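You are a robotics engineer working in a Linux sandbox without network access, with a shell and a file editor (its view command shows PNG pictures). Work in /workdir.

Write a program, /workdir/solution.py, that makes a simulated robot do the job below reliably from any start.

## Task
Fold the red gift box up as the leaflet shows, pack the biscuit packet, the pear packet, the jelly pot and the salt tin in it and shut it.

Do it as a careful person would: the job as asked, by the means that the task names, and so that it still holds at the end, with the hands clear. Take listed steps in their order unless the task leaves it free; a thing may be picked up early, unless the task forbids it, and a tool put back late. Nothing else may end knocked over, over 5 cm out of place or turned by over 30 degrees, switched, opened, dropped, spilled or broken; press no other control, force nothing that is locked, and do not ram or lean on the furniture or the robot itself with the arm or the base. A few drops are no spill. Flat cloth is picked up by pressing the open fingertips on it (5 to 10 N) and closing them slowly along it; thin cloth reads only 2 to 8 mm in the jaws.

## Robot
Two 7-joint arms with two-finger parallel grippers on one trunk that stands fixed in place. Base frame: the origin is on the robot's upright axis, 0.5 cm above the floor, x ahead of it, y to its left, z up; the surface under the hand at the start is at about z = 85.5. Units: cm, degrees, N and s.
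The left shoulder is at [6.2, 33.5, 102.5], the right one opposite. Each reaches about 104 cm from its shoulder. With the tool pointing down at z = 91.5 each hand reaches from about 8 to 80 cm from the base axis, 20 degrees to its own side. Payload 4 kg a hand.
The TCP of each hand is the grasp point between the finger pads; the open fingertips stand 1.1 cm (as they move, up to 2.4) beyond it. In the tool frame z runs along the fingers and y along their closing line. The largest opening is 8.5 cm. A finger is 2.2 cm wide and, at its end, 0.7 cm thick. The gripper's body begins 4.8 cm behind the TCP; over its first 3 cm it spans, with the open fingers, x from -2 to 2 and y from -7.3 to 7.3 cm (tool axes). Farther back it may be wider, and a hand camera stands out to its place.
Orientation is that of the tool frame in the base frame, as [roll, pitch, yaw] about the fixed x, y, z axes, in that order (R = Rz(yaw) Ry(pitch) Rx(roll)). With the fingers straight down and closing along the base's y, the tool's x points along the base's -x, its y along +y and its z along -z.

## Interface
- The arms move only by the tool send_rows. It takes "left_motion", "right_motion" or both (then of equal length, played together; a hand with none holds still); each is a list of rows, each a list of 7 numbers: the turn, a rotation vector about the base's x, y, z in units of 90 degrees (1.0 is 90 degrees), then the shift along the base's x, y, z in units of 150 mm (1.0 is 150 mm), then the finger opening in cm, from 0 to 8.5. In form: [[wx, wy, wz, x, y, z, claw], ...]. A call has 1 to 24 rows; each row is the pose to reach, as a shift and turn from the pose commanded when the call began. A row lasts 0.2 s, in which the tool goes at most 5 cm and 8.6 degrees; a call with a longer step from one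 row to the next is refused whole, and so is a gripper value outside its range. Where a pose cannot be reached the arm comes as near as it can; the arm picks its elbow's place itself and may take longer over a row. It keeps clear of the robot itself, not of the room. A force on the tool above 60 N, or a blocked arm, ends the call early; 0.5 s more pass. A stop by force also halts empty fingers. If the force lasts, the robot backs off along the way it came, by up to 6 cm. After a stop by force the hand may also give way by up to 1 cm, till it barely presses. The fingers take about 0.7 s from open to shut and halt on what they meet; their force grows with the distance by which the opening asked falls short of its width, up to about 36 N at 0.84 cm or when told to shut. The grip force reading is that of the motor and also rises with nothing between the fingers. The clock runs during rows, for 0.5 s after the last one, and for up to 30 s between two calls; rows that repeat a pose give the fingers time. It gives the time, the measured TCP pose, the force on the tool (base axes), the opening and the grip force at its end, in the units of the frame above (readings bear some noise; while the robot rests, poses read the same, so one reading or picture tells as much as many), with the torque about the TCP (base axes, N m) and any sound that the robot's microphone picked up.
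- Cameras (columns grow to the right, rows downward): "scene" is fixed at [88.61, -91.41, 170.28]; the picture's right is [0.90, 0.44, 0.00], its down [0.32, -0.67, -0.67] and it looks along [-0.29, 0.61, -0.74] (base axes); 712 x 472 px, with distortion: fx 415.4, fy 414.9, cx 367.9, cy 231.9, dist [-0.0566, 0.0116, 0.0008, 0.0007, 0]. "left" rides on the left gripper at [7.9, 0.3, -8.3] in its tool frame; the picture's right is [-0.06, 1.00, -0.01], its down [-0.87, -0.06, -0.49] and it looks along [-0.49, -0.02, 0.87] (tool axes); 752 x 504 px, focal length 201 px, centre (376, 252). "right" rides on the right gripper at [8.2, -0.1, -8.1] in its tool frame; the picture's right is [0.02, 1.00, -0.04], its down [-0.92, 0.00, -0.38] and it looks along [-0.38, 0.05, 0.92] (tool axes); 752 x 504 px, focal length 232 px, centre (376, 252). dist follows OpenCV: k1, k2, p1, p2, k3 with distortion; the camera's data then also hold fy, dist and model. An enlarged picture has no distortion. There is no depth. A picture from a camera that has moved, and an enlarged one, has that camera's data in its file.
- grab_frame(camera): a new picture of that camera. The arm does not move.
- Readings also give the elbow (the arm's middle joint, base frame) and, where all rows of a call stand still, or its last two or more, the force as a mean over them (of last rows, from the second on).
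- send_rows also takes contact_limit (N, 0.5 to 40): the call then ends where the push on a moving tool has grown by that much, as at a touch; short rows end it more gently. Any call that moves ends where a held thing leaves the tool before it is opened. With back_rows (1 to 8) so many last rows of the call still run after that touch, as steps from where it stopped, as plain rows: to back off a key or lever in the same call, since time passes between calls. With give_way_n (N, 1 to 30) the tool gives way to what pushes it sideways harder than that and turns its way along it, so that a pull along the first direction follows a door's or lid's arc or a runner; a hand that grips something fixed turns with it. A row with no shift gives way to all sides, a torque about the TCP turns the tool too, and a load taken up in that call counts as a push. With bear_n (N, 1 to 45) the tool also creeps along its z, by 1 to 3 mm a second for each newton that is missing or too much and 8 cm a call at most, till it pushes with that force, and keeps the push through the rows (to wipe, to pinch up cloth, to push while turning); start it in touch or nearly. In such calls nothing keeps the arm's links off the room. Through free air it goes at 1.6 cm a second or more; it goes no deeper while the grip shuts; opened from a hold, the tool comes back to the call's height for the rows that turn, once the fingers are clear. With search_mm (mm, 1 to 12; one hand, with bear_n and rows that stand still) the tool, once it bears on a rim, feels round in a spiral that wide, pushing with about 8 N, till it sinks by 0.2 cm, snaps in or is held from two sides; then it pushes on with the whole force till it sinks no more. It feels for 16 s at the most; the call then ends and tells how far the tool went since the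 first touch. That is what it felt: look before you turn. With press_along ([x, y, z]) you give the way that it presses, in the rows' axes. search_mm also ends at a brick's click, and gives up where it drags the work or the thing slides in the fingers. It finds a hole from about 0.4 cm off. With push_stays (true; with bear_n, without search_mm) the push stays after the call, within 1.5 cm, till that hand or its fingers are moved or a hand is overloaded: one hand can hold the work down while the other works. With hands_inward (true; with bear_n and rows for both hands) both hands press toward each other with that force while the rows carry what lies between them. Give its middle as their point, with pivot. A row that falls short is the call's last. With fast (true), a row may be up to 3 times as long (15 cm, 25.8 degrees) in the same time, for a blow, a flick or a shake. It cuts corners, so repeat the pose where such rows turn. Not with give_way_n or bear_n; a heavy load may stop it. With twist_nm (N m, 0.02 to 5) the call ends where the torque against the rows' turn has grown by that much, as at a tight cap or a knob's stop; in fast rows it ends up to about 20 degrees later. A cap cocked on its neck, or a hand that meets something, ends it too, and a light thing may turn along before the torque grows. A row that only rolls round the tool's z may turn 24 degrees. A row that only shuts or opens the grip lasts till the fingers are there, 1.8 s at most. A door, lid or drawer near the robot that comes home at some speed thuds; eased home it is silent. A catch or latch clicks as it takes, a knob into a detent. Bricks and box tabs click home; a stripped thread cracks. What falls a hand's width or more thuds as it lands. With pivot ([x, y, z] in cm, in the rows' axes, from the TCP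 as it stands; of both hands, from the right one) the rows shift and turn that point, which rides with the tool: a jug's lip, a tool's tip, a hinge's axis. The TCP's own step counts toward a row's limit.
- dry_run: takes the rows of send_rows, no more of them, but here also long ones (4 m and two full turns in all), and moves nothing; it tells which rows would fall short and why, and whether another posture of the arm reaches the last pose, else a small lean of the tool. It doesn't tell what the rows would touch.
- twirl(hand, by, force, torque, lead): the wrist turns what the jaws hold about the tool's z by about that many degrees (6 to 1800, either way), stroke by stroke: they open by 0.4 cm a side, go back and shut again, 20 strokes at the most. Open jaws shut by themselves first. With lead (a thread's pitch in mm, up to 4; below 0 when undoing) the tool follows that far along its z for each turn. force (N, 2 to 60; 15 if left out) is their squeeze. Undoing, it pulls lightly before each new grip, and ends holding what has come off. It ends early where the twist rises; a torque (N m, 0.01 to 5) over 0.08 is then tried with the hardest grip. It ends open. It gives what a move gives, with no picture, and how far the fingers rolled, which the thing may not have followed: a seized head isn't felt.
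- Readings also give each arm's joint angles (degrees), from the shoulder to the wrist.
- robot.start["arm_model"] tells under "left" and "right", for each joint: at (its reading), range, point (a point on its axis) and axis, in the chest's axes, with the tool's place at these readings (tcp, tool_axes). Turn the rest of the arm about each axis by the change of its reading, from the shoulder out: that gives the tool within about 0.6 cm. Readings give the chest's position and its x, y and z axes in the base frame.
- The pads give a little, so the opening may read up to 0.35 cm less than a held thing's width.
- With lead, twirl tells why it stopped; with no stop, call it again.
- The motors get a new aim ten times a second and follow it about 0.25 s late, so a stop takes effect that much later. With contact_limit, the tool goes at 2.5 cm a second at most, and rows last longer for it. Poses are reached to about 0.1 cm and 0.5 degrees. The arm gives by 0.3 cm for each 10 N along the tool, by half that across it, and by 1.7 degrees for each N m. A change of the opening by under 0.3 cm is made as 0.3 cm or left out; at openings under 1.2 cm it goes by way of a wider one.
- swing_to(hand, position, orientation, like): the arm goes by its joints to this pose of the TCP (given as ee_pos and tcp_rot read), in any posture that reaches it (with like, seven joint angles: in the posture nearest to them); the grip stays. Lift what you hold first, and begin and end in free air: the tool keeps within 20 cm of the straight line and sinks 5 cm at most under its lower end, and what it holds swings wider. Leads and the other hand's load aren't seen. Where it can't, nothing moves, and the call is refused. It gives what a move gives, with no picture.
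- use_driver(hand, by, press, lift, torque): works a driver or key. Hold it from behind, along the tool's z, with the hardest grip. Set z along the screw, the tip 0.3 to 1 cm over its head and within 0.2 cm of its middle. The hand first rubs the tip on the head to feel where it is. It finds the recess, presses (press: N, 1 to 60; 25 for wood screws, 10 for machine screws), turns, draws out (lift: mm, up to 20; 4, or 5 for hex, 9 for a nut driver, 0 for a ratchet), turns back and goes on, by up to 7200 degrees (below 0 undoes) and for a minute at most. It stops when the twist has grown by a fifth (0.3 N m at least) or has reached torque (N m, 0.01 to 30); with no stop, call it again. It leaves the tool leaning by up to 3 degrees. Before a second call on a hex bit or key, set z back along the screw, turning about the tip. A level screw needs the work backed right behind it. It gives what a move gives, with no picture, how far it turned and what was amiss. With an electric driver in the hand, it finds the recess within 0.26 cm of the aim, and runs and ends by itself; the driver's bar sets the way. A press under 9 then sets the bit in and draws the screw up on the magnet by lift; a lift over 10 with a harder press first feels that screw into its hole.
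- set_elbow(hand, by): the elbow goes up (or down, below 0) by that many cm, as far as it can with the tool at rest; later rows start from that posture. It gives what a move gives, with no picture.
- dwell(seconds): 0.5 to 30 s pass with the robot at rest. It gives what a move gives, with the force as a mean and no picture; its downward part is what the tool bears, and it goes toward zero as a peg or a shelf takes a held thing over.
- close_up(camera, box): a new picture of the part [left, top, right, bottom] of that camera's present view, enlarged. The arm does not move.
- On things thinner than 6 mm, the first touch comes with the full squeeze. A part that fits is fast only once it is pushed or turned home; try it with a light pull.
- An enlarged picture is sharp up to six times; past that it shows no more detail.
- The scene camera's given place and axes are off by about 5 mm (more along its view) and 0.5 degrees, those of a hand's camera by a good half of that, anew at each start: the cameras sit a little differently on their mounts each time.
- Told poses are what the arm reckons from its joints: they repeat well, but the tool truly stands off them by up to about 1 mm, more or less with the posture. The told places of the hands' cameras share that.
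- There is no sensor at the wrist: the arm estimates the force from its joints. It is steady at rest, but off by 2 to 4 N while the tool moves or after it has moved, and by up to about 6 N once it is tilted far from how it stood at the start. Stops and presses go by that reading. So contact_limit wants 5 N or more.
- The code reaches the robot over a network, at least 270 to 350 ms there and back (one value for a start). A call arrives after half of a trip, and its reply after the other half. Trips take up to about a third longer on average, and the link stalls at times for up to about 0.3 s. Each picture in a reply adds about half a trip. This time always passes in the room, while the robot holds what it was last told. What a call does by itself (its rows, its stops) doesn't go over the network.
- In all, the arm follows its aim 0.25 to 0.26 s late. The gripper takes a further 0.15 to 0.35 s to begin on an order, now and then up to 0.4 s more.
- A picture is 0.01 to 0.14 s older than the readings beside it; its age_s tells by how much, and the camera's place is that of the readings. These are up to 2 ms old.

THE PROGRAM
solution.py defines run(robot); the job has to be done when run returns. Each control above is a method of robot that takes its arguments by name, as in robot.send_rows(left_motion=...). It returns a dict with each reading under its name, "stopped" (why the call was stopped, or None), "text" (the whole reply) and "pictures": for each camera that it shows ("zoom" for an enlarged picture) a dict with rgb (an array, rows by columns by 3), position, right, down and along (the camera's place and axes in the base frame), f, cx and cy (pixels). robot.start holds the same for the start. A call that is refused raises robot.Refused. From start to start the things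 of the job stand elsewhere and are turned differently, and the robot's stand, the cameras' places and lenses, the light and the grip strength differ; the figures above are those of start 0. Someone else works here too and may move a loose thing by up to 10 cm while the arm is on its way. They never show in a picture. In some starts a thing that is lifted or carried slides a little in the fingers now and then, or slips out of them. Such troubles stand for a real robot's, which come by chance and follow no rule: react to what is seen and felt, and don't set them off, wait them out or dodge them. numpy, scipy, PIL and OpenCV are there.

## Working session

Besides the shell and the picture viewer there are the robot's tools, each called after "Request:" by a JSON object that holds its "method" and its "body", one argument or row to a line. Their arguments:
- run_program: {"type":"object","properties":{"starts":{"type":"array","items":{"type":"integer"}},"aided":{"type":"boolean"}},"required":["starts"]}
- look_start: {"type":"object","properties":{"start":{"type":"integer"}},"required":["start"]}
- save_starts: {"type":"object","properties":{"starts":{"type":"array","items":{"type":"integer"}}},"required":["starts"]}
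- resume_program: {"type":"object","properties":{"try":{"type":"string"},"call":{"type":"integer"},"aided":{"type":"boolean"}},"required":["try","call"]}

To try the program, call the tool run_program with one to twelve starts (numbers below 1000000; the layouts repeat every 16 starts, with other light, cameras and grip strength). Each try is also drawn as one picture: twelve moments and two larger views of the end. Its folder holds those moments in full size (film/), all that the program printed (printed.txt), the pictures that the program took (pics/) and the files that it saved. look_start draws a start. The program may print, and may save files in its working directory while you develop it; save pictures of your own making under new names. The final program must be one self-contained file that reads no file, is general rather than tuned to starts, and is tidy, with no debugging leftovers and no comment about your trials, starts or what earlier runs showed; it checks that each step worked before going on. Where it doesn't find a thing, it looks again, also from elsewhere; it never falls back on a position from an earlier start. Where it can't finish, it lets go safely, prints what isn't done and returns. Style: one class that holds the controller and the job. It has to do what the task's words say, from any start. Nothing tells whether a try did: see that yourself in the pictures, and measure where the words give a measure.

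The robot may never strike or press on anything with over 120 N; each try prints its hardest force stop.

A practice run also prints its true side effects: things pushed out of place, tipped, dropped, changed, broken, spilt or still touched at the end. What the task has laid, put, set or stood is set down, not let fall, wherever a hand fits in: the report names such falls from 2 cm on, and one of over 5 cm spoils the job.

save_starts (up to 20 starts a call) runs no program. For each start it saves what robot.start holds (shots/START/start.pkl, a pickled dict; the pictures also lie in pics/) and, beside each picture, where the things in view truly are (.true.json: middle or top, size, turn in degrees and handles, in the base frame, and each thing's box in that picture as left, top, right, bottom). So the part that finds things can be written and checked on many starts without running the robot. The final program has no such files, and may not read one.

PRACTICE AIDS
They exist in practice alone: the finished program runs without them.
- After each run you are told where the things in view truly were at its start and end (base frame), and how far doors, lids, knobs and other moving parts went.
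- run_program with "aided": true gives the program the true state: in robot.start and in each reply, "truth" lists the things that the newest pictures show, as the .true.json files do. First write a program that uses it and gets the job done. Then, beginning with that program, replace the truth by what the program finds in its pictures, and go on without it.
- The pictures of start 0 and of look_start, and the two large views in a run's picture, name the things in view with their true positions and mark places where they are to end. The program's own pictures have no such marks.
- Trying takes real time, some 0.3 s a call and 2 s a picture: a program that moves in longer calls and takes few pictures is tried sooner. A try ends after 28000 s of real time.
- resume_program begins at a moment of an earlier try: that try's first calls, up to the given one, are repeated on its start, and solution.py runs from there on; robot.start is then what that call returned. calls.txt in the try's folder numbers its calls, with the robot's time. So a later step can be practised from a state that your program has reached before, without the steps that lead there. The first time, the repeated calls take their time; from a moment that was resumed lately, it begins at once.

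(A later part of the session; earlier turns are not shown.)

```bash
cd /workdir && ls && wc -l src/* && cat src/1_head.py src/2_motion.py
```

```text
__pycache__
build
dev
jl
last
lg
mont.py
pics
res
runs
shots
sm
solution.py
src
src_bak1
src_bak2
src_bak3
src_bak4
src_bak5
start0
summ.py
  322 src/1_head.py
  159 src/2_motion.py
  225 src/3_vision.py
  416 src/4_fold.py
  265 src/5_pack.py
   69 src/6_shut.py
   28 src/9_tail.py
 1484 total
"""Fold the red gift box, pack the four things in it and shut it.

Most places are given in the box frame: the origin is on the table under the
middle of the box's floor, u runs toward the lid, v to the left and z up.
Units are cm, degrees and N.
"""
import contextlib
import functools
import itertools
import re
from collections import namedtuple

import cv2
import numpy as np
from scipy.ndimage import map_coordinates
from scipy.optimize import least_squares
from scipy.spatial.transform import Rotation

U, V, UP = np.eye(3)
SIDE = {"left": 1, "right": -1}
OTHER = {"left": "right", "right": "left"}
SHOULDER = {hand: np.array([6.2, 33.5 * s, 102.5]) for hand, s in SIDE.items()}
JOINT_SIGNS = {hand: np.resize([s, 1], 7) for hand, s in SIDE.items()}
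UPPER_ARM, FOREARM, WRIST_TO_TCP = 42.0, 31.4, 31.0
NEAREST, FARTHEST = 27.0, 70.0  # usable distance from shoulder to wrist
STIFFNESS = 15.0                # N per cm that a hand is held off its aim
PAD = 1.1                       # half a finger's width
FINGER = 1.3                    # a finger's thickness above its tip
CARD = 0.2
EDGE_NOISE = 0.25               # of one outline point, allowing for errors that neighbours share
CREASE_TIME = 8.0               # a fold held this long keeps 60 % of its angle
TIP = {"right": 15.0, "left": 22.0}  # how far each hand tips the box for the other
LID_HINGE = np.array([6.2, 0.0, 5.9])
LID = 12.0

# What is packed, in order: the usual length, width over length, height, tint, how far
# under its width the jaws are sent, the hand's lean, and the side of the box (0 for the middle).
Kind = namedtuple("Kind", "length slim height tint bite lean side")
KINDS = {
    "biscuit packet": Kind(7.5, 0.60, 2.6, (-0.58, -0.22, 0.78), 0.46, 20, 1),
    "pear packet": Kind(7.0, 0.57, 2.45, (0.48, 0.33, -0.81), 0.36, 20, -1),
    "jelly pot": Kind(4.5, 1.0, 3.2, (0.61, 0.15, -0.78), 0.58, 20, 0),
    "salt tin": Kind(4.8, 1.0, 2.6, (-0.23, 0.79, -0.56), 0.55, 10, 0),
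}
Thing = namedtuple("Thing", "top yaw length roll", defaults=[0])  # roll: 90 on its side, 180 label down
Patch = namedtuple("Patch", "outline middle yaw along across bias")
Fit = namedtuple("Fit", "agreeing red box folds")


def mirrored(half):
    return half + [(u, -v) for u, v in reversed(half)]


def cut_pattern():
    """The flat blank: name -> (parent, point on the hinge, outward way, outline)."""
    wall = [(6.1, 9.85), (11.93, 9.85)]
    ear = [(6.35, 9.85), (6.35, 15.1), (6.7, 15.55), (10.15, 15.55), (11.59, 13.0), (11.77, 9.85)]
    wing = [(12.15, 9.25), (12.58, 10.82), (13.7, 12.06), (15.32, 13.24), (17.18, 14.27),
            (21.66, 14.27), (23.45, 9.25)]
    panels = {
        "floor": (None, (0, 0), (1, 0), mirrored([(-6.1, 10.05), (6.1, 10.05)])),
        "front": ("floor", (-6.1, 0), (-1, 0),
                  mirrored([(-u, v) for u, v in wall] + [(-11.93, 1.1), (-11.0, 0.5)])),
        "back": ("floor", (6.1, 0), (1, 0), mirrored(wall)),
        "lid": ("back", (11.93, 0), (1, 0), mirrored([(11.93, 9.25), (23.9, 9.25)])),
        "tuck": ("lid", (23.9, 0), (1, 0), mirrored([(23.9, 8.86), (27.6, 8.86), (29.15, 7.3)])),
    }
    for side, s in SIDE.items():
        for name, parent, hinge, outline in (
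                ("front ear", "front", 9.85, [(-u, v) for u, v in ear]),
                ("back ear", "back", 9.85, ear),
                ("wing", "lid", 9.25, wing),
                ("wall", "floor", 10.1, [(-6.05, 10.05), (-6.05, 15.9), (6.05, 15.9), (6.05, 10.05)]),
                ("rim", f"{side} wall", 15.9, [(-5.9, 15.9), (-5.9, 16.35), (5.9, 16.35), (5.9, 15.9)]),
                ("lining", f"{side} rim", 16.35, [(-5.9, 16.35), (-5.6, 22.05), (5.6, 22.05), (5.9, 16.35)])):
            panels[f"{side} {name}"] = (parent, (0, s * hinge), (0, s), [(u, s * v) for u, v in outline])
    return panels


PANELS = cut_pattern()


def sin(angle):
    return np.sin(np.radians(angle))


def cos(angle):
    return np.cos(np.radians(angle))


def unit(vector):
    return np.asarray(vector, float) / np.linalg.norm(vector, axis=-1, keepdims=True)


def heading(angle):
    return np.array([cos(angle), sin(angle), 0.0])


def azimuth(vector):
    return np.degrees(np.arctan2(vector[1], vector[0]))


def wrapped(angle):
    return (angle + 180) % 360 - 180


def rotation(axis, angle):
    return cv2.Rodrigues(unit(axis) * np.radians(angle))[0]


def tool(yaw, lean=0.0, toward=0.0):
    """Fingers down, the camera's side toward `yaw`, the wrist leaning to the azimuth `toward`."""
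    return rotation(heading(toward + 90), lean) @ rotation(UP, yaw) @ np.diag([1.0, -1.0, -1.0])


def tip_length(gap):
    """How far the fingertips stand beyond the TCP at this opening."""
    return np.sqrt(5.7 ** 2 - (gap / 2 - 0.55) ** 2) - 3.27


def fingertip(pose):
    position, axes, gap = pose
    return position + axes[:, 2] * tip_length(gap)


def shifted(pose, shift):
    return pose[0] + shift, pose[1], pose[2]


def backed(pose, distance):
    return shifted(pose, -distance * pose[1][:, 2])


def over(pose):
    """Drawn back and lifted clear of the work."""
    return shifted(backed(pose, 4.5), 4 * UP)


def opened(pose, gap):
    return pose[0], pose[1], gap


def turned(pose, point, axis, angle):
    turn = rotation(axis, angle)
    return point + turn @ (pose[0] - point), turn @ pose[1], pose[2]


def arc(pose, point, axis, angle, step=4.0):
    count = max(1, int(np.ceil(abs(angle) / step)))
    return [turned(pose, point, axis, angle * (i + 1) / count) for i in range(count)]


def arm_line(hand, pose):
    """From the shoulder to the wrist."""
    return backed(pose, WRIST_TO_TCP)[0] - SHOULDER[hand]


def stretch(hand, pose):
    return np.linalg.norm(arm_line(hand, pose))


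def strain(hand, pose):
    """How far the pose lies outside the arm's easy reach and the wrist's easy twist."""
    span, twist = stretch(hand, pose), wrapped(azimuth(pose[1][:, 0]) - azimuth(arm_line(hand, pose)))
    return max(0, span - FARTHEST + 2, NEAREST + 3 - span) + max(0, abs(twist) - 145) / 5


def relaxed(hand, pose):
    """The pose, leant about the fingertip toward the shoulder as far as its reach needs."""
    tip = fingertip(pose)
    for _ in range(20):
        if stretch(hand, pose) > FARTHEST:
            pose = turned(pose, tip, np.cross(UP, SHOULDER[hand] - tip), 2)
    return pose


def pose_of(hand, joints, gap=0.0):
    position, axes = SHOULDER[hand], np.eye(3)
    for angle, axis, length in zip(joints, (-UP, V, UP, V, UP, V, UP), (0, 0, UPPER_ARM, 0, FOREARM, 0, WRIST_TO_TCP)):
        axes = axes @ rotation(axis, angle)
        position = position + length * axes[:, 2]
    return position, axes * [-1, -1, 1], gap


def posture(hand, pose):
    """Joint angles for the pose: the elbow up, and the wrist as far from its end stops as can be."""
    line, span = arm_line(hand, pose), stretch(hand, pose)
    elbow = np.degrees(np.arccos(min(1, (span ** 2 - UPPER_ARM ** 2 - FOREARM ** 2) / (2 * UPPER_ARM * FOREARM))))
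    lift = np.degrees(np.arccos(line[2] / span)) - azimuth([UPPER_ARM + FOREARM * cos(elbow), FOREARM * sin(elbow)])
    arm = [-azimuth(line), lift, 0.0, elbow]
    forearm = rotation(UP, azimuth(line)) @ rotation(V, lift + elbow)
    a, b, c = Rotation.from_matrix(forearm.T @ pose[1] * [-1, -1, 1]).as_euler("ZYZ", degrees=True)
    wrists = (a, b, c), (wrapped(a + 180), -b, wrapped(c + 180))
    return np.r_[arm, min(wrists, key=lambda wrist: max(1.25 * abs(wrist[0]), abs(wrist[2])))]


def blendable(hand, pose):
    """Position, lean and yaw. The yaw wraps at the wrist's end stop, which blends so avoid."""
    position, axes, _ = pose
    axis = np.cross(axes[:, 2], UP)
    size = max(np.linalg.norm(axis), 1e-9)
    lean = axis / size * np.arctan2(size, -axes[2, 2])
    middle = azimuth(arm_line(hand, pose))
    yaw = middle + wrapped(azimuth(cv2.Rodrigues(-lean)[0] @ axes[:, 0]) - middle)
    return np.r_[position, lean, yaw]


def blend(hand, poses, step, turn):
    """The way on from the first pose, cut into steps of `step` cm and `turn` degrees at most."""
    path = []
    for last, pose in zip(poses, poses[1:]):
        start = blendable(hand, last)
        change = blendable(hand, pose) - start
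        angle = np.degrees(np.linalg.norm(change[3:6])) + abs(change[6])
        count = 1 + int(0.999 * max(np.linalg.norm(change[:3]) / step, angle / turn))
        for mix in np.linspace(start, start + change, count + 1)[1:]:
            path.append((mix[:3], cv2.Rodrigues(mix[3:6])[0] @ tool(mix[6]), pose[2]))
    return path


def clearance(pose, points):
    """The least distance from the points to the hand: fingers, links, body, camera and wrist."""
    half = pose[2] / 2
    low = np.array([[-PAD, half, 0], [-2, half, 3.5], [-2.5, -8, 7], [0, -2.5, 9], [-5.5, -4.5, 10.4]])
    high = np.array([[PAD, half + FINGER, 3.5], [2, half + 2.8, 7], [2.5, 7.3, 11], [9.5, 2.5, 14], [4.5, 4.5, 30]])
    seen = (points - fingertip(pose)) @ pose[1] * [1, 1, -1]
    seen[:, 1] = np.abs(seen[:, 1])
    return np.maximum(low - seen[:, None], seen[:, None] - high).max(axis=2).min()


def edge_points(outline, spacing=0.5):
    """Points along a closed outline, clear of its corners, and the way each edge runs."""
    corners = np.c_[outline, np.zeros(len(outline))]
    points, ways = [], []
    for a, b in zip(corners, np.roll(corners, -1, axis=0)):
        for distance in np.arange(0.4, np.linalg.norm(b - a) - 0.3, spacing):
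            ways.append(unit(b - a))
            points.append(a + distance * ways[-1])
    return np.array(points), np.array(ways)


def body(kind, thing):
    """Points on a thing's edges."""
    ring = np.array([heading(a) for a in range(0, 360, 9)])
    face = ring if kind.slim == 1 else ring / np.abs(ring).max(axis=1, keepdims=True) * [1, kind.slim, 0]
    points = np.vstack([thing.length / 2 * face + s * kind.height / 2 * UP for s in (1, -1)])
    points = points @ (rotation(UP, thing.yaw) @ rotation(U, thing.roll)).T
    return thing.top + points - points[:, 2].max() * UP


def section(kind, thing):
    """A thing's width and height as it lies."""
    upright = kind.slim * thing.length, kind.height
    return upright[::-1] if thing.roll == 90 else upright


def project(camera, points):
    position, axes, focal, centre = camera
    seen = (points - position) @ axes
    return np.clip(centre + focal * seen[..., :2] / np.maximum(seen[..., 2:], 0.5), -9000, 9000)


def on_plane(camera, pixels, height):
    position, axes, focal, centre = camera
    rays = np.c_[(pixels - centre) / focal, np.ones(len(pixels))] @ axes.T
    return position + rays * (height - position[2]) / np.minimum(rays[:, 2:], -0.05)


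def sample(image, pixels):
    return map_coordinates(image, [pixels[..., 1], pixels[..., 0]], order=1, cval=np.nan)


def redness(rgb):
    """Above 0.25 on the red card and near 0 on wood and grey, in sun and in shade."""
    tint = np.log(rgb + 8) @ np.float32([1, -1.5, 0.5])
    return tint - np.clip(np.percentile(tint[::4, ::4], 30), -0.3, 0.25)


def patches(camera, image, levels, height, largest=30):
    """Convex patches above each level, up to an area; first come those whose level halves their edge."""
    enlarged, found = cv2.resize(image, None, fx=2, fy=2), []
    for level in levels:
        for contour in cv2.findContours(np.uint8(enlarged > level), cv2.RETR_LIST, cv2.CHAIN_APPROX_NONE)[0]:
            if len(contour) < 80 or -cv2.contourArea(contour, True) < 0.92 * cv2.contourArea(cv2.convexHull(contour)):
                continue
            outline = on_plane(camera, contour[::3, 0] / 2 - 0.25, height)
            m = cv2.moments(cv2.convexHull(np.float32(outline[:, :2])))
            if 3 < m["m00"] < largest:
                middle = np.array([m["m10"] / m["m00"], m["m01"] / m["m00"], height])
                spreads, ways = np.linalg.eigh(np.array([[m["mu20"], m["mu11"]], [m["mu11"], m["mu02"]]]) / m["m00"])
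                edge = [np.median(sample(image, project(camera, outline + d * unit(outline - middle)))) for d in (-0.25, 0.35)]
                if np.isfinite(edge).all():
                    found.append(Patch(outline, middle, azimuth(ways[:, 1]), *np.sqrt(spreads[::-1]), abs(level - np.mean(edge))))
    return sorted(found, key=lambda patch: patch.bias)


def colours_at(camera, shades, points):
    pixels = project(camera, points)
    return np.column_stack([sample(shades[..., k], pixels) for k in range(3)])


def is_body(kind, patch, camera, shades):
    """A thing that shows no label has about the kind's size, and its tint all over."""
    colour = np.median(colours_at(camera, shades, (patch.outline + patch.middle) / 2), axis=0)
    tint = colour - colour.mean()
    return 0.2 < patch.along / kind.length < 0.45 and tint @ kind.tint > max(0.15, 0.7 * np.linalg.norm(tint))


def is_label(kind, patch, camera, shades, least):
    """A label has the kind's shape, shows print unless it glares, and has a darker border, tinted by `least` or more."""
    colours = functools.partial(colours_at, camera, shades)
    if abs(np.log(patch.across / patch.along / (1 if kind.slim == 1 else 0.71 * kind.slim))) > 0.2:
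        return False
    spokes = patch.outline - patch.middle
    paper = np.median(colours(patch.outline - 0.25 * unit(spokes)), axis=0)
    ink = min(colours(patch.middle + share * spokes)[:, 1].min() for share in (0.15, 0.3, 0.45))
    border = colours(patch.outline + 0.35 * unit(spokes)) - paper
    tint = border - border.mean(axis=1, keepdims=True)
    return ((ink < paper[1] - 0.08 or paper.min() > np.log(245)) and np.median(border, axis=0).min() < -0.25
            and np.mean(tint @ kind.tint > least) > 0.8 and unit(np.median(tint, axis=0)) @ kind.tint > 0.8)


class GiftBoxJob:
    """The controller and the job. A hand's pose is (TCP position, tool axes, opening)."""

    def __init__(self, robot):
        self.robot = robot
        self.reply = robot.start
        self.aim = {hand: opened(self.measured(hand), 8.5) for hand in SIDE}
        self.unloaded = {}
        self.clicks = 0
        self.mount = {name: np.zeros(7) for name in ("left", "right", "scene")}
        self.edges = {name: edge_points(panel[3]) for name, panel in PANELS.items()}
        self.table = 85.5
        self.box = None
        self.blank = None
        self.folds = dict.fromkeys(PANELS, 0.0)
        self.locked = {"floor"}
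        self.glimpses = []
        self.things = {}
        self.fallen = set()
        self.lane_end = 5.2
        self.held = None
        self.done = []

    # Frames and readings

    @property
    def axes(self):
        return rotation(UP, self.box[2])

    def point(self, place, box=None):
        x, y, yaw = self.box if box is None else box
        return np.array([x, y, self.table]) + rotation(UP, yaw) @ np.asarray(place, float)

    def local(self, point):
        return self.axes.T @ (point - self.point([0, 0, 0]))

    def at(self, place, axes, gap=0.0, corner=(0.0, 0.0), box=None):
        """The pose that puts the fingertips' point `corner` (tool x, y) at a place of the box frame."""
        axes = rotation(UP, (self.box if box is None else box)[2]) @ axes
        return self.point(place, box) - axes @ [*corner, tip_length(gap)], axes, gap

    def measured(self, hand):
        axes = Rotation.from_euler("xyz", self.reply[f"{hand}_tcp_rot"], degrees=True).as_matrix()
        return np.array(self.reply[f"{hand}_ee_pos"], float), axes, self.gap(hand)

    def joints(self, hand):
        return JOINT_SIGNS[hand] * self.reply[f"{hand}_joint angles"]

    def gap(self, hand):
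        return self.reply[f"{hand}_finger_gap"]

    def force(self, hand):
        """The force on the hand, in the box's axes."""
        return self.axes.T @ self.reply.get(f"{hand}_mean force", self.reply[f"{hand}_contact_force"])

    # Motion

    def note(self, reply):
        self.reply = reply
        self.clicks += str(reply.get("heard", "")).count("click")

    def resync(self, hand):
        self.aim[hand] = opened(self.measured(hand), self.aim[hand][2])

    def move(self, hand, *poses, step=3.0, turn=8.0, **options):
        """Go through the poses, `step` cm and `turn` degrees a row at most. False if stopped.

        Card that slides off a finger stops a call as a dropped thing does; the move then goes on.
        """
        for _ in range(8):
            position, axes, _ = self.aim[hand]
            path = blend(hand, [self.aim[hand], *poses], step, turn)
            rows = [np.r_[Rotation.from_matrix(r @ axes.T).as_rotvec(degrees=True) / 90,
                          (p - position) / 15, np.clip(gap, 0, 8.5)].tolist() for p, r, gap in path[:24]]
            self.note(self.robot.send_rows(**{f"{hand}_motion": rows}, **options))
            self.aim[hand], poses, stop = path[len(rows) - 1], path[len(rows):], self.reply["stopped"]
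            if stop or "out of reach" in self.reply["text"]:
                self.resync(hand)
            slip = re.search(r"row (\d+).*left the tool", stop or "")
            if slip and not self.held:
                poses = path[int(slip[1]) - 1:]
            elif stop or not poses:
                return not stop
        return False

    def travel(self, hand, *poses):
        """Move through free air. The fingertip goes straight; the hand turns so that no joint winds up."""
        path, last, joints = [], self.aim[hand], self.joints(hand)
        for pose in poses:
            goal = posture(hand, pose)
            for share in np.linspace(0, 1, 2 + int(np.abs(goal - joints).max() / 15))[1:-1]:
                between = pose_of(hand, joints + share * (goal - joints), pose[2])
                path.append(shifted(between, (1 - share) * fingertip(last) + share * fingertip(pose) - fingertip(between)))
            path.append(pose)
            last, joints = pose, goal
        self.move(hand, *path, step=4.0)
        if abs(self.joints(hand)[2]) > 35 and joints[1] > 12:
            self.note(self.robot.set_elbow(hand=hand, by=30))
        if np.linalg.norm(self.measured(hand)[0] - last[0]) > 0.2:
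            self.resync(hand)
            self.move(hand, last)

    def hop(self, hand, pose):
        """Travel level, at the height of the higher end."""
        rise = pose[0][2] - self.aim[hand][0][2]
        self.travel(hand, relaxed(hand, shifted(self.aim[hand] if rise > 0 else pose, abs(rise) * UP)), pose)

    def grip(self, hand, gap):
        """Set the opening; gives the opening that the fingers came to."""
        pose = opened(self.aim[hand], gap)
        self.move(hand, pose, pose)
        return self.gap(hand)

    def wait(self, seconds=CREASE_TIME):
        self.note(self.robot.dwell(seconds=seconds))

    def press(self, hand, force):
        """Bear straight down and keep doing so; the slant offsets the arm's own outward give."""
        outward = heading(azimuth(self.aim[hand][0] - SHOULDER[hand]))
        way = unit(-0.35 * outward - UP)
        for _ in range(3):
            if self.move(hand, *[self.aim[hand]] * 5, bear_n=force, push_stays=True, press_along=way.tolist()):
                break
            force *= 0.85
        self.resync(hand)
        self.unloaded[hand] = self.aim[hand]
        self.aim[hand] = shifted(self.aim[hand], 0.8 * way * force / STIFFNESS)

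    def ease(self, hand):
        """End a press without leaving its place."""
        if hand in self.unloaded:
            self.move(hand, self.unloaded.pop(hand), step=1.0)

    def let_go(self, hand, gap=2.5):
        self.ease(hand)
        if gap:
            self.grip(hand, gap)
        clear = shifted(self.aim[hand], 3 * UP)
        self.move(hand, clear, shifted(backed(clear, 4), 3 * UP), step=2.0)
        self.resync(hand)

    def park(self, hand):
        """Wait beside the box with the camera on it, and with the upper arm short of upright."""
        s = SIDE[hand]
        v, z = (24, 16) if hand == "left" else (-18, 24)
        poses = [relaxed(hand, self.at([u, v, z], tool(-25 * s, 17 - u, 150 * s))) for u in range(-8, 9)]
        pose = next((p for p in poses if posture(hand, p)[1] > 10 and stretch(hand, p) > NEAREST + 5), poses[-1])
        self.travel(hand, pose)
        self.unwind(hand, pose)

    def unwind(self, hand, pose):
        """Swing the arm to its usual posture for the pose, if it is far from that."""
        like = posture(hand, pose)
        if np.abs(like - self.joints(hand)).max() > 80:
            orientation = Rotation.from_matrix(pose[1]).as_euler("xyz", degrees=True)
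            with contextlib.suppress(self.robot.Refused):
                self.note(self.robot.swing_to(hand=hand, position=pose[0].tolist(), orientation=orientation.tolist(),
                                              like=(like * JOINT_SIGNS[hand]).tolist()))
                self.resync(hand)
```

```bash
cd /workdir && cat src/4_fold.py
```

```text
    # Folding the walls

    def pin(self, place, yaw, force):
        """The left fingertip holds the box's floor down."""
        def pose():
            return relaxed("left", self.at([*place, 1.1], tool(yaw, 35, 90)))

        for _ in range(4):
            aimed = self.box
            self.travel("left", shifted(pose(), 7 * UP))
            self.move("left", pose())
            self.look("left right")
            if np.linalg.norm((self.box - aimed)[:2]) < 0.7:
                return self.press("left", force)
            self.move("left", shifted(self.aim["left"], 7 * UP))
        self.require(False, "the box doesn't stay in its place")

    def draw_blank(self, way):
        """Drag the pinned blank along by the finger that holds it down."""
        self.press("left", 12)
        self.move("left", shifted(self.aim["left"], 1.5 * self.axes @ way), step=0.2)
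        self.press("left", 40)
        self.box = self.box + self.axes @ way
        self.look("left right")

    def pry(self, hinge, outward, length, preload):
        """Lift a flat panel's free edge by friction: push it toward its hinge and rise along its arc.

        Where the finger finds no table, the table's edge would stop it, so the card is drawn out over that edge.
        """
        way, depth = heading(outward), 0.8

        def at(radius, height):
            return self.at(np.r_[hinge, height] + radius * way, tool(outward + 180), corner=(PAD, 0))

        self.travel("right", at(length + 0.7, 8))
        if self.force("left")[2] < 20:
            self.press("left", 40)
        self.move("right", at(length + 0.7, 2), at(length + 0.6, 0.4), at(length + 0.6, -0.2), at(length + 0.6, -0.45))
        if self.local(fingertip(self.measured("right")))[2] < -0.25:
            self.move("right", at(length + 2, 8))
            self.draw_blank(way)
            self.move("right", at(length + 0.7, 2))
        self.move("right", *[at(length - d, -0.2) for d in (-0.6, -0.5, 0.3, depth)])
        for _ in range(4):
            missing = preload - way @ self.force("right")
            if missing < 2 or depth > 2.4:
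                break
            depth += missing / STIFFNESS
            self.move("right", at(length - depth, -0.2))
        slid = length - way @ self.axes.T @ (self.measured("right")[0] - at(0, 0)[0])
        self.move("right", *[at(length * cos(a) - np.interp(a, [24, 64], [depth, slid]),
                                length * sin(a) - np.interp(a, [40, 56], [0, 0.8])) for a in range(0, 81, 4)])

    def crease(self, hand, way_in, way_out, limit=16):
        """Push a panel well past its place, give the fold time to set and let it spring back. False if it jams."""
        self.move(hand, *way_in, step=1.1, contact_limit=limit)
        short = [np.linalg.norm(self.aim[hand][0] - pose[0]) for pose in way_in]
        if short[-1] > 1.2:
            self.move(hand, *way_in[np.argmin(short)::-1], over(way_in[0]), step=1.5)
            return False
        self.wait()
        return self.move(hand, *way_out, step=2.0)

    def fold_until(self, cameras, panel, least, action):
        """Repeat an action till it goes through and the cameras see the panel folded far enough."""
        for _ in range(5):
            through = action()
            self.folds[panel] = 90.0
            self.look(cameras, panel)
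            if through and self.folds[panel] >= least:
                self.folds[panel] = 90.0
                return
        self.require(False, f"the {panel} panel doesn't stay folded")

    def raise_front(self):
        def at(u, v, z):
            return self.at([u, v, z], tool(0), corner=(PAD, 0))

        self.pry([-6.1, 5.5], 180, 5.83, 20)
        self.move("right", at(-11.5, 5.5, 3.4), step=1.2)
        self.move("right", at(-11.5, -1.8, 2.2))
        return self.crease("right", [at(-8, -1.8, 3.4), at(-2.7, -1.8, 3.4), at(-1.95, -1.8, 2.25)],
                           [at(-3.5, -1.8, 4), at(-8.5, -1.8, 4), at(-10, -1.8, 9)], 30)

    def raise_right_back_ear(self):
        def at(v, z):
            return self.at([8.2, -v, z], tool(90), corner=(PAD, 0))

        self.pry([8.2, -9.85], -90, 5.72, 12)
        return self.crease("right", [at(9, 3.4), at(6.8, 3.3), at(5.9, 2.3)], [at(8, 4.3), at(12, 4.3), at(14, 9)], 30)

    def sweep_ear(self, hand, end):
        """Turn in the ear on the hand's side of the upright front (end -1) or back (end 1) wall.

        The finger rises as it goes, and the back wall is pressed less from halfway on,
        so that the ear's corner doesn't catch on the card below it.
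        """
        s = SIDE[hand]

        def at(angle, lift=0.0):
            height = lift + (np.interp(angle, [60, 110], [3.1, 3.7]) if end > 0 else np.interp(angle, [-20, 70], [1.8, 3.0]))
            if hand == "right":
                axes = tool(0)
            elif end < 0:
                axes = tool(50, 20, 130)
            else:
                axes = tool(np.clip(0.7 * angle, 0, 72), 45 - 0.15 * max(0, angle), 115 + 0.25 * max(0, angle))
            normal = np.array([end * cos(angle), s * sin(angle), 0])
            along = np.array([-end * sin(angle), s * cos(angle), 0])
            stand_off = PAD * abs(axes[:, 0] @ normal) + 1.2 * abs(axes[:, 1] @ normal)
            radius = 3.7 if end > 0 and angle < 50 else 4.3
            return relaxed(hand, self.at([6.1 * end, 9.85 * s, height] + radius * along + stand_off * normal, axes))

        way = [at(a) for a in np.linspace(-20 if end > 0 else -55, 155, 20)]
        self.travel(hand, over(way[0]))
        if not self.move(hand, way[0], step=1.0, contact_limit=7):
            self.move(hand, over(way[0]), step=1.5)
            return False
        if end > 0 and self.move(hand, *way[:11], step=1.1, contact_limit=16):
            self.press(OTHER[hand], 15)
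            del way[:10]
        return self.crease(hand, way, [at(a) for a in range(140, 49, -15)] + [at(50, 6)])

    def raise_back(self):
        """Lever the back wall up by its right ear, stroke by stroke, and keep hold of that ear."""
        def grasp(angle, lean):
            place = np.array([6.1, -9.85, 0]) + rotation(-V, angle) @ [2.1, 0, 2.0]
            return self.at(place, tool(0, lean, 180))

        last_lean = next((a for a in range(42, 32, -1) if stretch("right", self.tipped("right", grasp(90, a))) > NEAREST), 32)
        for _ in range(7):
            angle = self.folds["back"]
            leans = np.arange(max(-35, angle + last_lean - 89.5), 20)
            lean = next((a for a in leans if stretch("right", backed(grasp(angle, a), 5)) < FARTHEST + 1), 20)
            pose = opened(grasp(angle, lean), 6)
            self.travel("right", backed(pose, 5))
            self.move("right", pose, step=1.5)
            top = angle + last_lean - lean
            if 0.1 < self.grip("right", 0) < 0.5:
                hinge, axis = self.point([6.1, 0, 0.1]), -self.axes[:, 1]
                if top > 86:
                    self.let_go("left", 0)
                    self.park("left")
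                    self.move("right", *arc(self.aim["right"], hinge, axis, 89.5 - angle))
                    self.press("right", 35)
                    self.folds["back"] = 91.5
                    if self.back_stands():
                        return self.look("left")
                else:
                    self.move("right", *arc(self.aim["right"], hinge, axis, top - angle))
                    self.wait()
                    self.folds["back"] = 0.6 * top - 7
                    self.move("right", *arc(self.aim["right"], hinge, axis, self.folds["back"] - top))
            self.release_ear()
        self.require(False, "the back wall doesn't come up")

    def back_stands(self):
        """False if the ear has slipped in the jaws, so that the back wall is seen to have sprung back."""
        views, sprung = [self.snap("left")], {**self.folds, "back": 46.0}
        if self.overlap(views, self.box, sprung) > self.overlap(views, self.box, self.folds):
            self.folds = sprung
        return self.folds["back"] > 80

    def release_ear(self, *doubtful):
        self.ease("right")
        self.grip("right", 6)
        self.move("right", backed(self.aim["right"], 5))
        self.look("left right", "back", *doubtful)

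    def square_front(self, hand):
        """Push the front wall upright again, so that its ears lie low and out of the way."""
        def at(u, z):
            return relaxed(hand, self.at([u, 5 * SIDE[hand], z], tool(0, 20 * (hand == "left"), 160), corner=(PAD, 0)))

        self.travel(hand, at(-9, 9))
        self.move(hand, at(-9, 4.5), at(-7.5, 4.5), step=1.5)
        self.move(hand, at(-6.1, 4.5), step=0.3)
        self.move(hand, at(-9, 4.5), at(-8, 10))

    def push_wing_back(self):
        """Bend the left wing backward, out of the way of the rising side panel."""
        way = [relaxed("left", self.at([6 + 4.2 * sin(a), 9.25 + 4.2 * cos(a), 12.3], tool(-40, 35, 140), corner=(PAD, 0)))
               for a in range(-30, 51, 16)]
        self.travel("left", shifted(way[0], -2 * self.axes[:, 0]))
        self.move("left", *way, step=0.8)
        self.wait(2)
        self.move("left", *way[::-1])
        self.folds["left wing"] = -21.0

    def tipped(self, holder, pose, share=1.0):
        """A pose that goes along as the box is tipped over the floor's edge on the holding hand's side."""
        s = SIDE[holder]
        return turned(pose, self.point([0, 10.05 * s, 0]), -s * self.axes[:, 0], share * TIP[holder])

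    def raise_side(self, hand):
        """The other hand tips the box so that a finger gets under the side panel and stands it up."""
        s, holder = SIDE[hand], OTHER[hand]

        def at(radius, angle):
            place = [-0.5, s * (10.2 + radius * cos(angle)), radius * sin(angle)]
            pose = self.at(place, rotation(V, -10) @ tool(-90 * s, 45, 90 * s), corner=(PAD, 0))
            return relaxed(hand, self.tipped(holder, pose))

        self.ease(holder)
        line = arm_line(holder, self.tipped(holder, self.aim[holder]))
        shift = max(0, NEAREST - 1 - np.linalg.norm(line)) * heading(azimuth(line))
        self.box = self.box + shift
        tipping = [self.tipped(holder, shifted(self.aim[holder], shift), share) for share in np.linspace(0, 1, 10)]
        self.travel(hand, at(14, 20))
        self.move(holder, *tipping, step=0.4)
        self.press(holder, 12)
        self.move(hand, at(12.9, -3), at(10.7, -14), step=1.1)
        way = (10.2, -5), (9.8, 5), (9.4, 20), (9.2, 38), (9.1, 55), (8.3, 66), (7, 76), (5.3, 85), (5, 92)
        raised = self.crease(hand, [at(*place) for place in way], [at(6.5, 70), at(9, 50), at(14, 40)])
        self.ease(holder)
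        self.move(holder, *tipping[::-1])
        self.press(holder, 15)
        if "back" in self.locked:
            return raised
        if not self.back_stands():
            self.release_ear("left wall")
            self.raise_back()
            return False
        if self.folds["back"] > 90:
            self.slacken_back()
        return raised

    def slacken_back(self):
        """Let the back wall lean out a little, so that the side's rim passes inside its top corner."""
        self.press("right", 7)
        self.ease("right")
        self.move("right", *arc(self.aim["right"], self.point([6.1, 0, 0]), self.axes[:, 1], 4, 1))
        self.press("right", 7)
        self.folds["back"] -= 4

    def roll_side(self, hand):
        """One open finger rolls the lining over the ears; then both squeeze it onto the wall."""
        s, wide = SIDE[hand], 4.2

        def at(v, z, lean, gap=wide, pitch=None):
            axes = rotation(-V, pitch or fitting) @ tool(0, lean, 90 * s)
            return self.at([1, s * v, z], axes, gap, (0, s * gap / 2))

        fitting = next((a for a in range(22, 36) if stretch(hand, at(6, 2.6, 0, pitch=a)) < FARTHEST + 1), 36)
        self.travel(hand, at(20.5, 8.5, 20))
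        self.move(hand, at(19.2, 6.8, 20), *[at(10.4 + r * cos(a), r * sin(a), 13 + a / 5)
                                           for r, a in zip((9.5, 9, 8.6, 8.3, 8.3), range(45, 86, 10))], step=1.0)
        self.move(hand, *[at(10.4 - r * cos(a), 6 + r * sin(a), 30) for r, a in ((2.3, 70), (2.8, 50), (3.4, 30), (3.7, 10), (3.7, 0))],
                  step=0.5)
        self.move(hand, *[at(10.3 - wide * cos(a), z, a) for a, z in ((20, 4.8), (10, 3.7), (0, 2.6))],
                  step=0.5, turn=3.0)
        for gap in (3.4, 2.6, 1.8, 1.2, 0.3):
            self.move(hand, *[at(10.25 - max(gap, 0.5), 2.2, 0, gap)] * 2)
        doubled = 0.5 < self.gap(hand) < 0.9
        self.let_go(hand)
        return doubled

    def seat_tabs(self, hand):
        """Press on the side wall's rim till its two tabs have clicked into the slots."""
        pose = relaxed(hand, self.at([0, 9.8 * SIDE[hand], 6.3], tool(0, 28, 180), corner=(-PAD, 0)))
        self.travel(hand, shifted(pose, 2 * UP))
        self.grip(hand, 0)
        self.move(hand, pose, step=1.0)
        for force in (10, 18, 28):
            self.press(hand, force)
            self.wait(1)
            self.ease(hand)
            if self.clicks >= 2:
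                break
        self.let_go(hand, 0)
        return self.clicks >= 2

    def wall_grip(self, hand, box=None):
        return self.at([-2.3, 9.85 * SIDE[hand], 3.0], tool(0, 30, 180), box=box)

    def hold_wall(self, hand):
        for _ in range(3):
            pose = opened(self.wall_grip(hand), 3)
            self.travel(hand, shifted(pose, self.axes @ [-2, 0, 7]))
            self.look(hand)
            self.move(hand, opened(self.wall_grip(hand), 3), step=1.5)
            if 0.5 < self.grip(hand, 0) < 0.9:
                return self.press(hand, 12)
            self.let_go(hand)
        self.require(False, f"the {hand} wall can't be held")

    def slide(self, holder, needs, dislike):
        """Slide the box, within the room that the blank took, to where the poses `needs(box)` are in easy reach."""
        room = cv2.convexHull(np.float32([corner for panel in PANELS.values() for corner in panel[3]]))

        def cost(box):
            strains = [strain(*need) ** 2 for need in needs(box) + [(holder, self.wall_grip(holder, box))]]
            return 3 * sum(strains) + dislike(box) + np.abs(box - self.box) @ [0.3, 0.3, 0.1]

        places = []
        for u, v, turn in itertools.product(range(-3, 6), range(-2, 13), range(-40, 41, 5)):
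            corners = np.array(PANELS["floor"][3]) @ rotation(UP, turn)[:2, :2].T + [u, v]
            if all(cv2.pointPolygonTest(room, tuple(corner), True) > -0.6 for corner in corners):
                places.append(np.r_[self.point([u, v, 0], self.blank)[:2], self.blank[2] + turn])
        goal = min(places, key=cost)
        self.ease(holder)
        start, middle, change = self.aim[holder], self.point([0, 0, 0]), goal - self.box
        self.move(holder, *[shifted(turned(start, middle, UP, t * change[2]), [*(t * change[:2]), 0.15])
                            for t in np.linspace(0, 1, 12)])
        self.box = goal
        self.press(holder, 12)

    def toward_leaflet(self, box):
        """Dislike of places that leave the right hand little room on the box's right."""
        side = heading(self.blank[2] + 90)[:2]
        return (12 - side @ (box - self.blank)[:2]) ** 2

    def fold_side(self, hand):
        self.clicks = 0
        self.require(any(self.raise_side(hand) and self.roll_side(hand) for _ in range(4)), f"the {hand} side doesn't roll over")
        parts = [f"{hand} {part}" for part in ("wall", "rim", "lining", "front ear", "back ear")]
        self.folds.update(dict.fromkeys(parts, 90.0), front=89.0, back=88.5)
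        self.locked.update(parts, ["front", "back"])
        for _ in range(3):
            self.look(hand)
            if self.seat_tabs(hand):
                return
        self.require(False, f"the {hand} side doesn't lock")

    def fold_walls(self):
        self.pin([5, 7.5], -40, 40)
        self.fold_until("left right", "front", 78, self.raise_front)
        self.fold_until("left right", "right front ear", 70, lambda: self.sweep_ear("right", -1))
        self.square_front("right")
        self.fold_until("right", "right back ear", 70, self.raise_right_back_ear)
        self.let_go("left", 0)
        slant = self.axes[:, 0] @ relaxed("left", self.at([0, 4.1, 1.1], tool(80, 35, 90)))[1][:, 2]
        self.pin(np.array([-0.7, 4.1]) + 10 * slant, 80, 20)
        self.raise_back()
        self.fold_until("left", "left front ear", 70, lambda: self.sweep_ear("left", -1))
        self.square_front("left")
        self.push_wing_back()
        self.travel("left", relaxed("left", self.at([0, 19, 10], tool(0, 45, 115))))
        self.look("left")
        self.fold_until("left", "left back ear", 70, lambda: self.sweep_ear("left", 1))
        self.fold_side("left")
        self.hold_wall("left")
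        self.let_go("right")
        self.park("right")
        self.slide("left", lambda box: [("right", self.at([0, -v, 6], tool(0, 30, toward), box=box))
                                        for v, toward in ((21, -135), (10, 180))], self.toward_leaflet)
        self.look("right")
        self.fold_side("right")

    # Creasing the lid's flaps

    def wing_pose(self, hand, u, v, z, gap=4.6, box=None):
        """Jaws astride the upright lid's side; u and v place the near finger from the wing's hinge."""
        s = SIDE[hand]
        return self.at([6.6 + u, s * (9.25 + v), z], tool(-90 * s, 38, 90 * s), gap, (PAD, s * gap / 2), box)

    def fold_wing(self, hand):
        """Sweep the wing round with one finger, then squeeze it toward the lid with both."""
        def at(*place):
            return self.wing_pose(hand, *place)

        self.travel(hand, backed(at(-4, 3.5, 11), 9), backed(at(3.3, 3.5, 11), 7))
        self.move(hand, at(3.3, 3.5, 11), step=2.0)
        self.move(hand, at(1.3, 3.6, 11), at(-1.2, 3.4, 10.6), at(-3.7, 2.6, 9.6), at(-4, 1.6, 10), at(-4, 0.5, 10.8),
                  at(-3.8, -1, 12), at(-3.4, -2, 13), *[at(-2.8, -2.7, 13, 3.0)] * 2, step=0.7)
        self.move(hand, *[at(-1.15, -2.7, 13, 1.35)] * 2, step=1.1)
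        self.wait()
        squeezed = self.gap(hand) < 1.75
        return self.move(hand, at(-3.4, -1, 13), at(-3.4, 1.5, 13), backed(at(-3.4, 1.5, 13), 8), step=2.0) and squeezed

    def tuck_grip(self, lid, tuck, radius, gap=0.0, box=None):
        """The left jaws on the tuck flap; the lid and the flap lean forward from upright by these angles."""
        place = LID_HINGE + 2 * V + LID * rotation(-V, lid) @ UP + radius * rotation(-V, tuck) @ UP
        return self.at(place, rotation(-V, tuck) @ tool(90, 38, 90), gap, box=box)

    def fold_tuck(self):
        """Bend the tuck flap forward and the lid backward, which also leaves the box wide open."""
        for _ in range(3):
            lid = self.folds["back"] + self.folds["lid"] - 90
            tuck = lid + self.folds["tuck"]
            self.travel("left", backed(self.tuck_grip(lid, tuck, 7.5, 7), 5), self.tuck_grip(lid, tuck, 7.5, 7))
            self.move("left", self.tuck_grip(lid, tuck, 3, 7), step=1.5)
            held = 0.1 < self.grip("left", 0) < 0.5
            if held:
                way = [self.tuck_grip(*angles, 2) for angles in np.linspace([lid, tuck], [-48, 57], 15)]
                self.move("left", *way)
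                self.wait(5)
                self.move("left", *way[:7:-1])
                self.folds.update(lid=-24.0, tuck=62.0)
            self.grip("left", 4)
            self.move("left", backed(self.aim["left"], 9))
            self.look("left", "lid", "tuck")
            if held and self.folds["tuck"] > 40:
                return
        self.require(False, "the tuck flap doesn't stay folded")

    def crease_lid(self):
        for hand in ("right", "left"):
            holder = OTHER[hand]

            def needs(box):
                poses = [backed(self.wing_pose(hand, 3.3, 3.5, 11, box=box), 7)]
                if hand == "left":
                    poses.append(self.tuck_grip(0, 0, 7.5, box=box))
                return [(hand, pose) for pose in poses]

            if hand == "left":
                self.hold_wall(holder)
                self.let_go(hand)
            self.park(hand)
            self.slide(holder, needs, self.toward_leaflet)
            self.look(hand, "lid")
            self.fold_until(hand, f"{hand} wing", 70, lambda: self.fold_wing(hand))
        self.fold_tuck()
```

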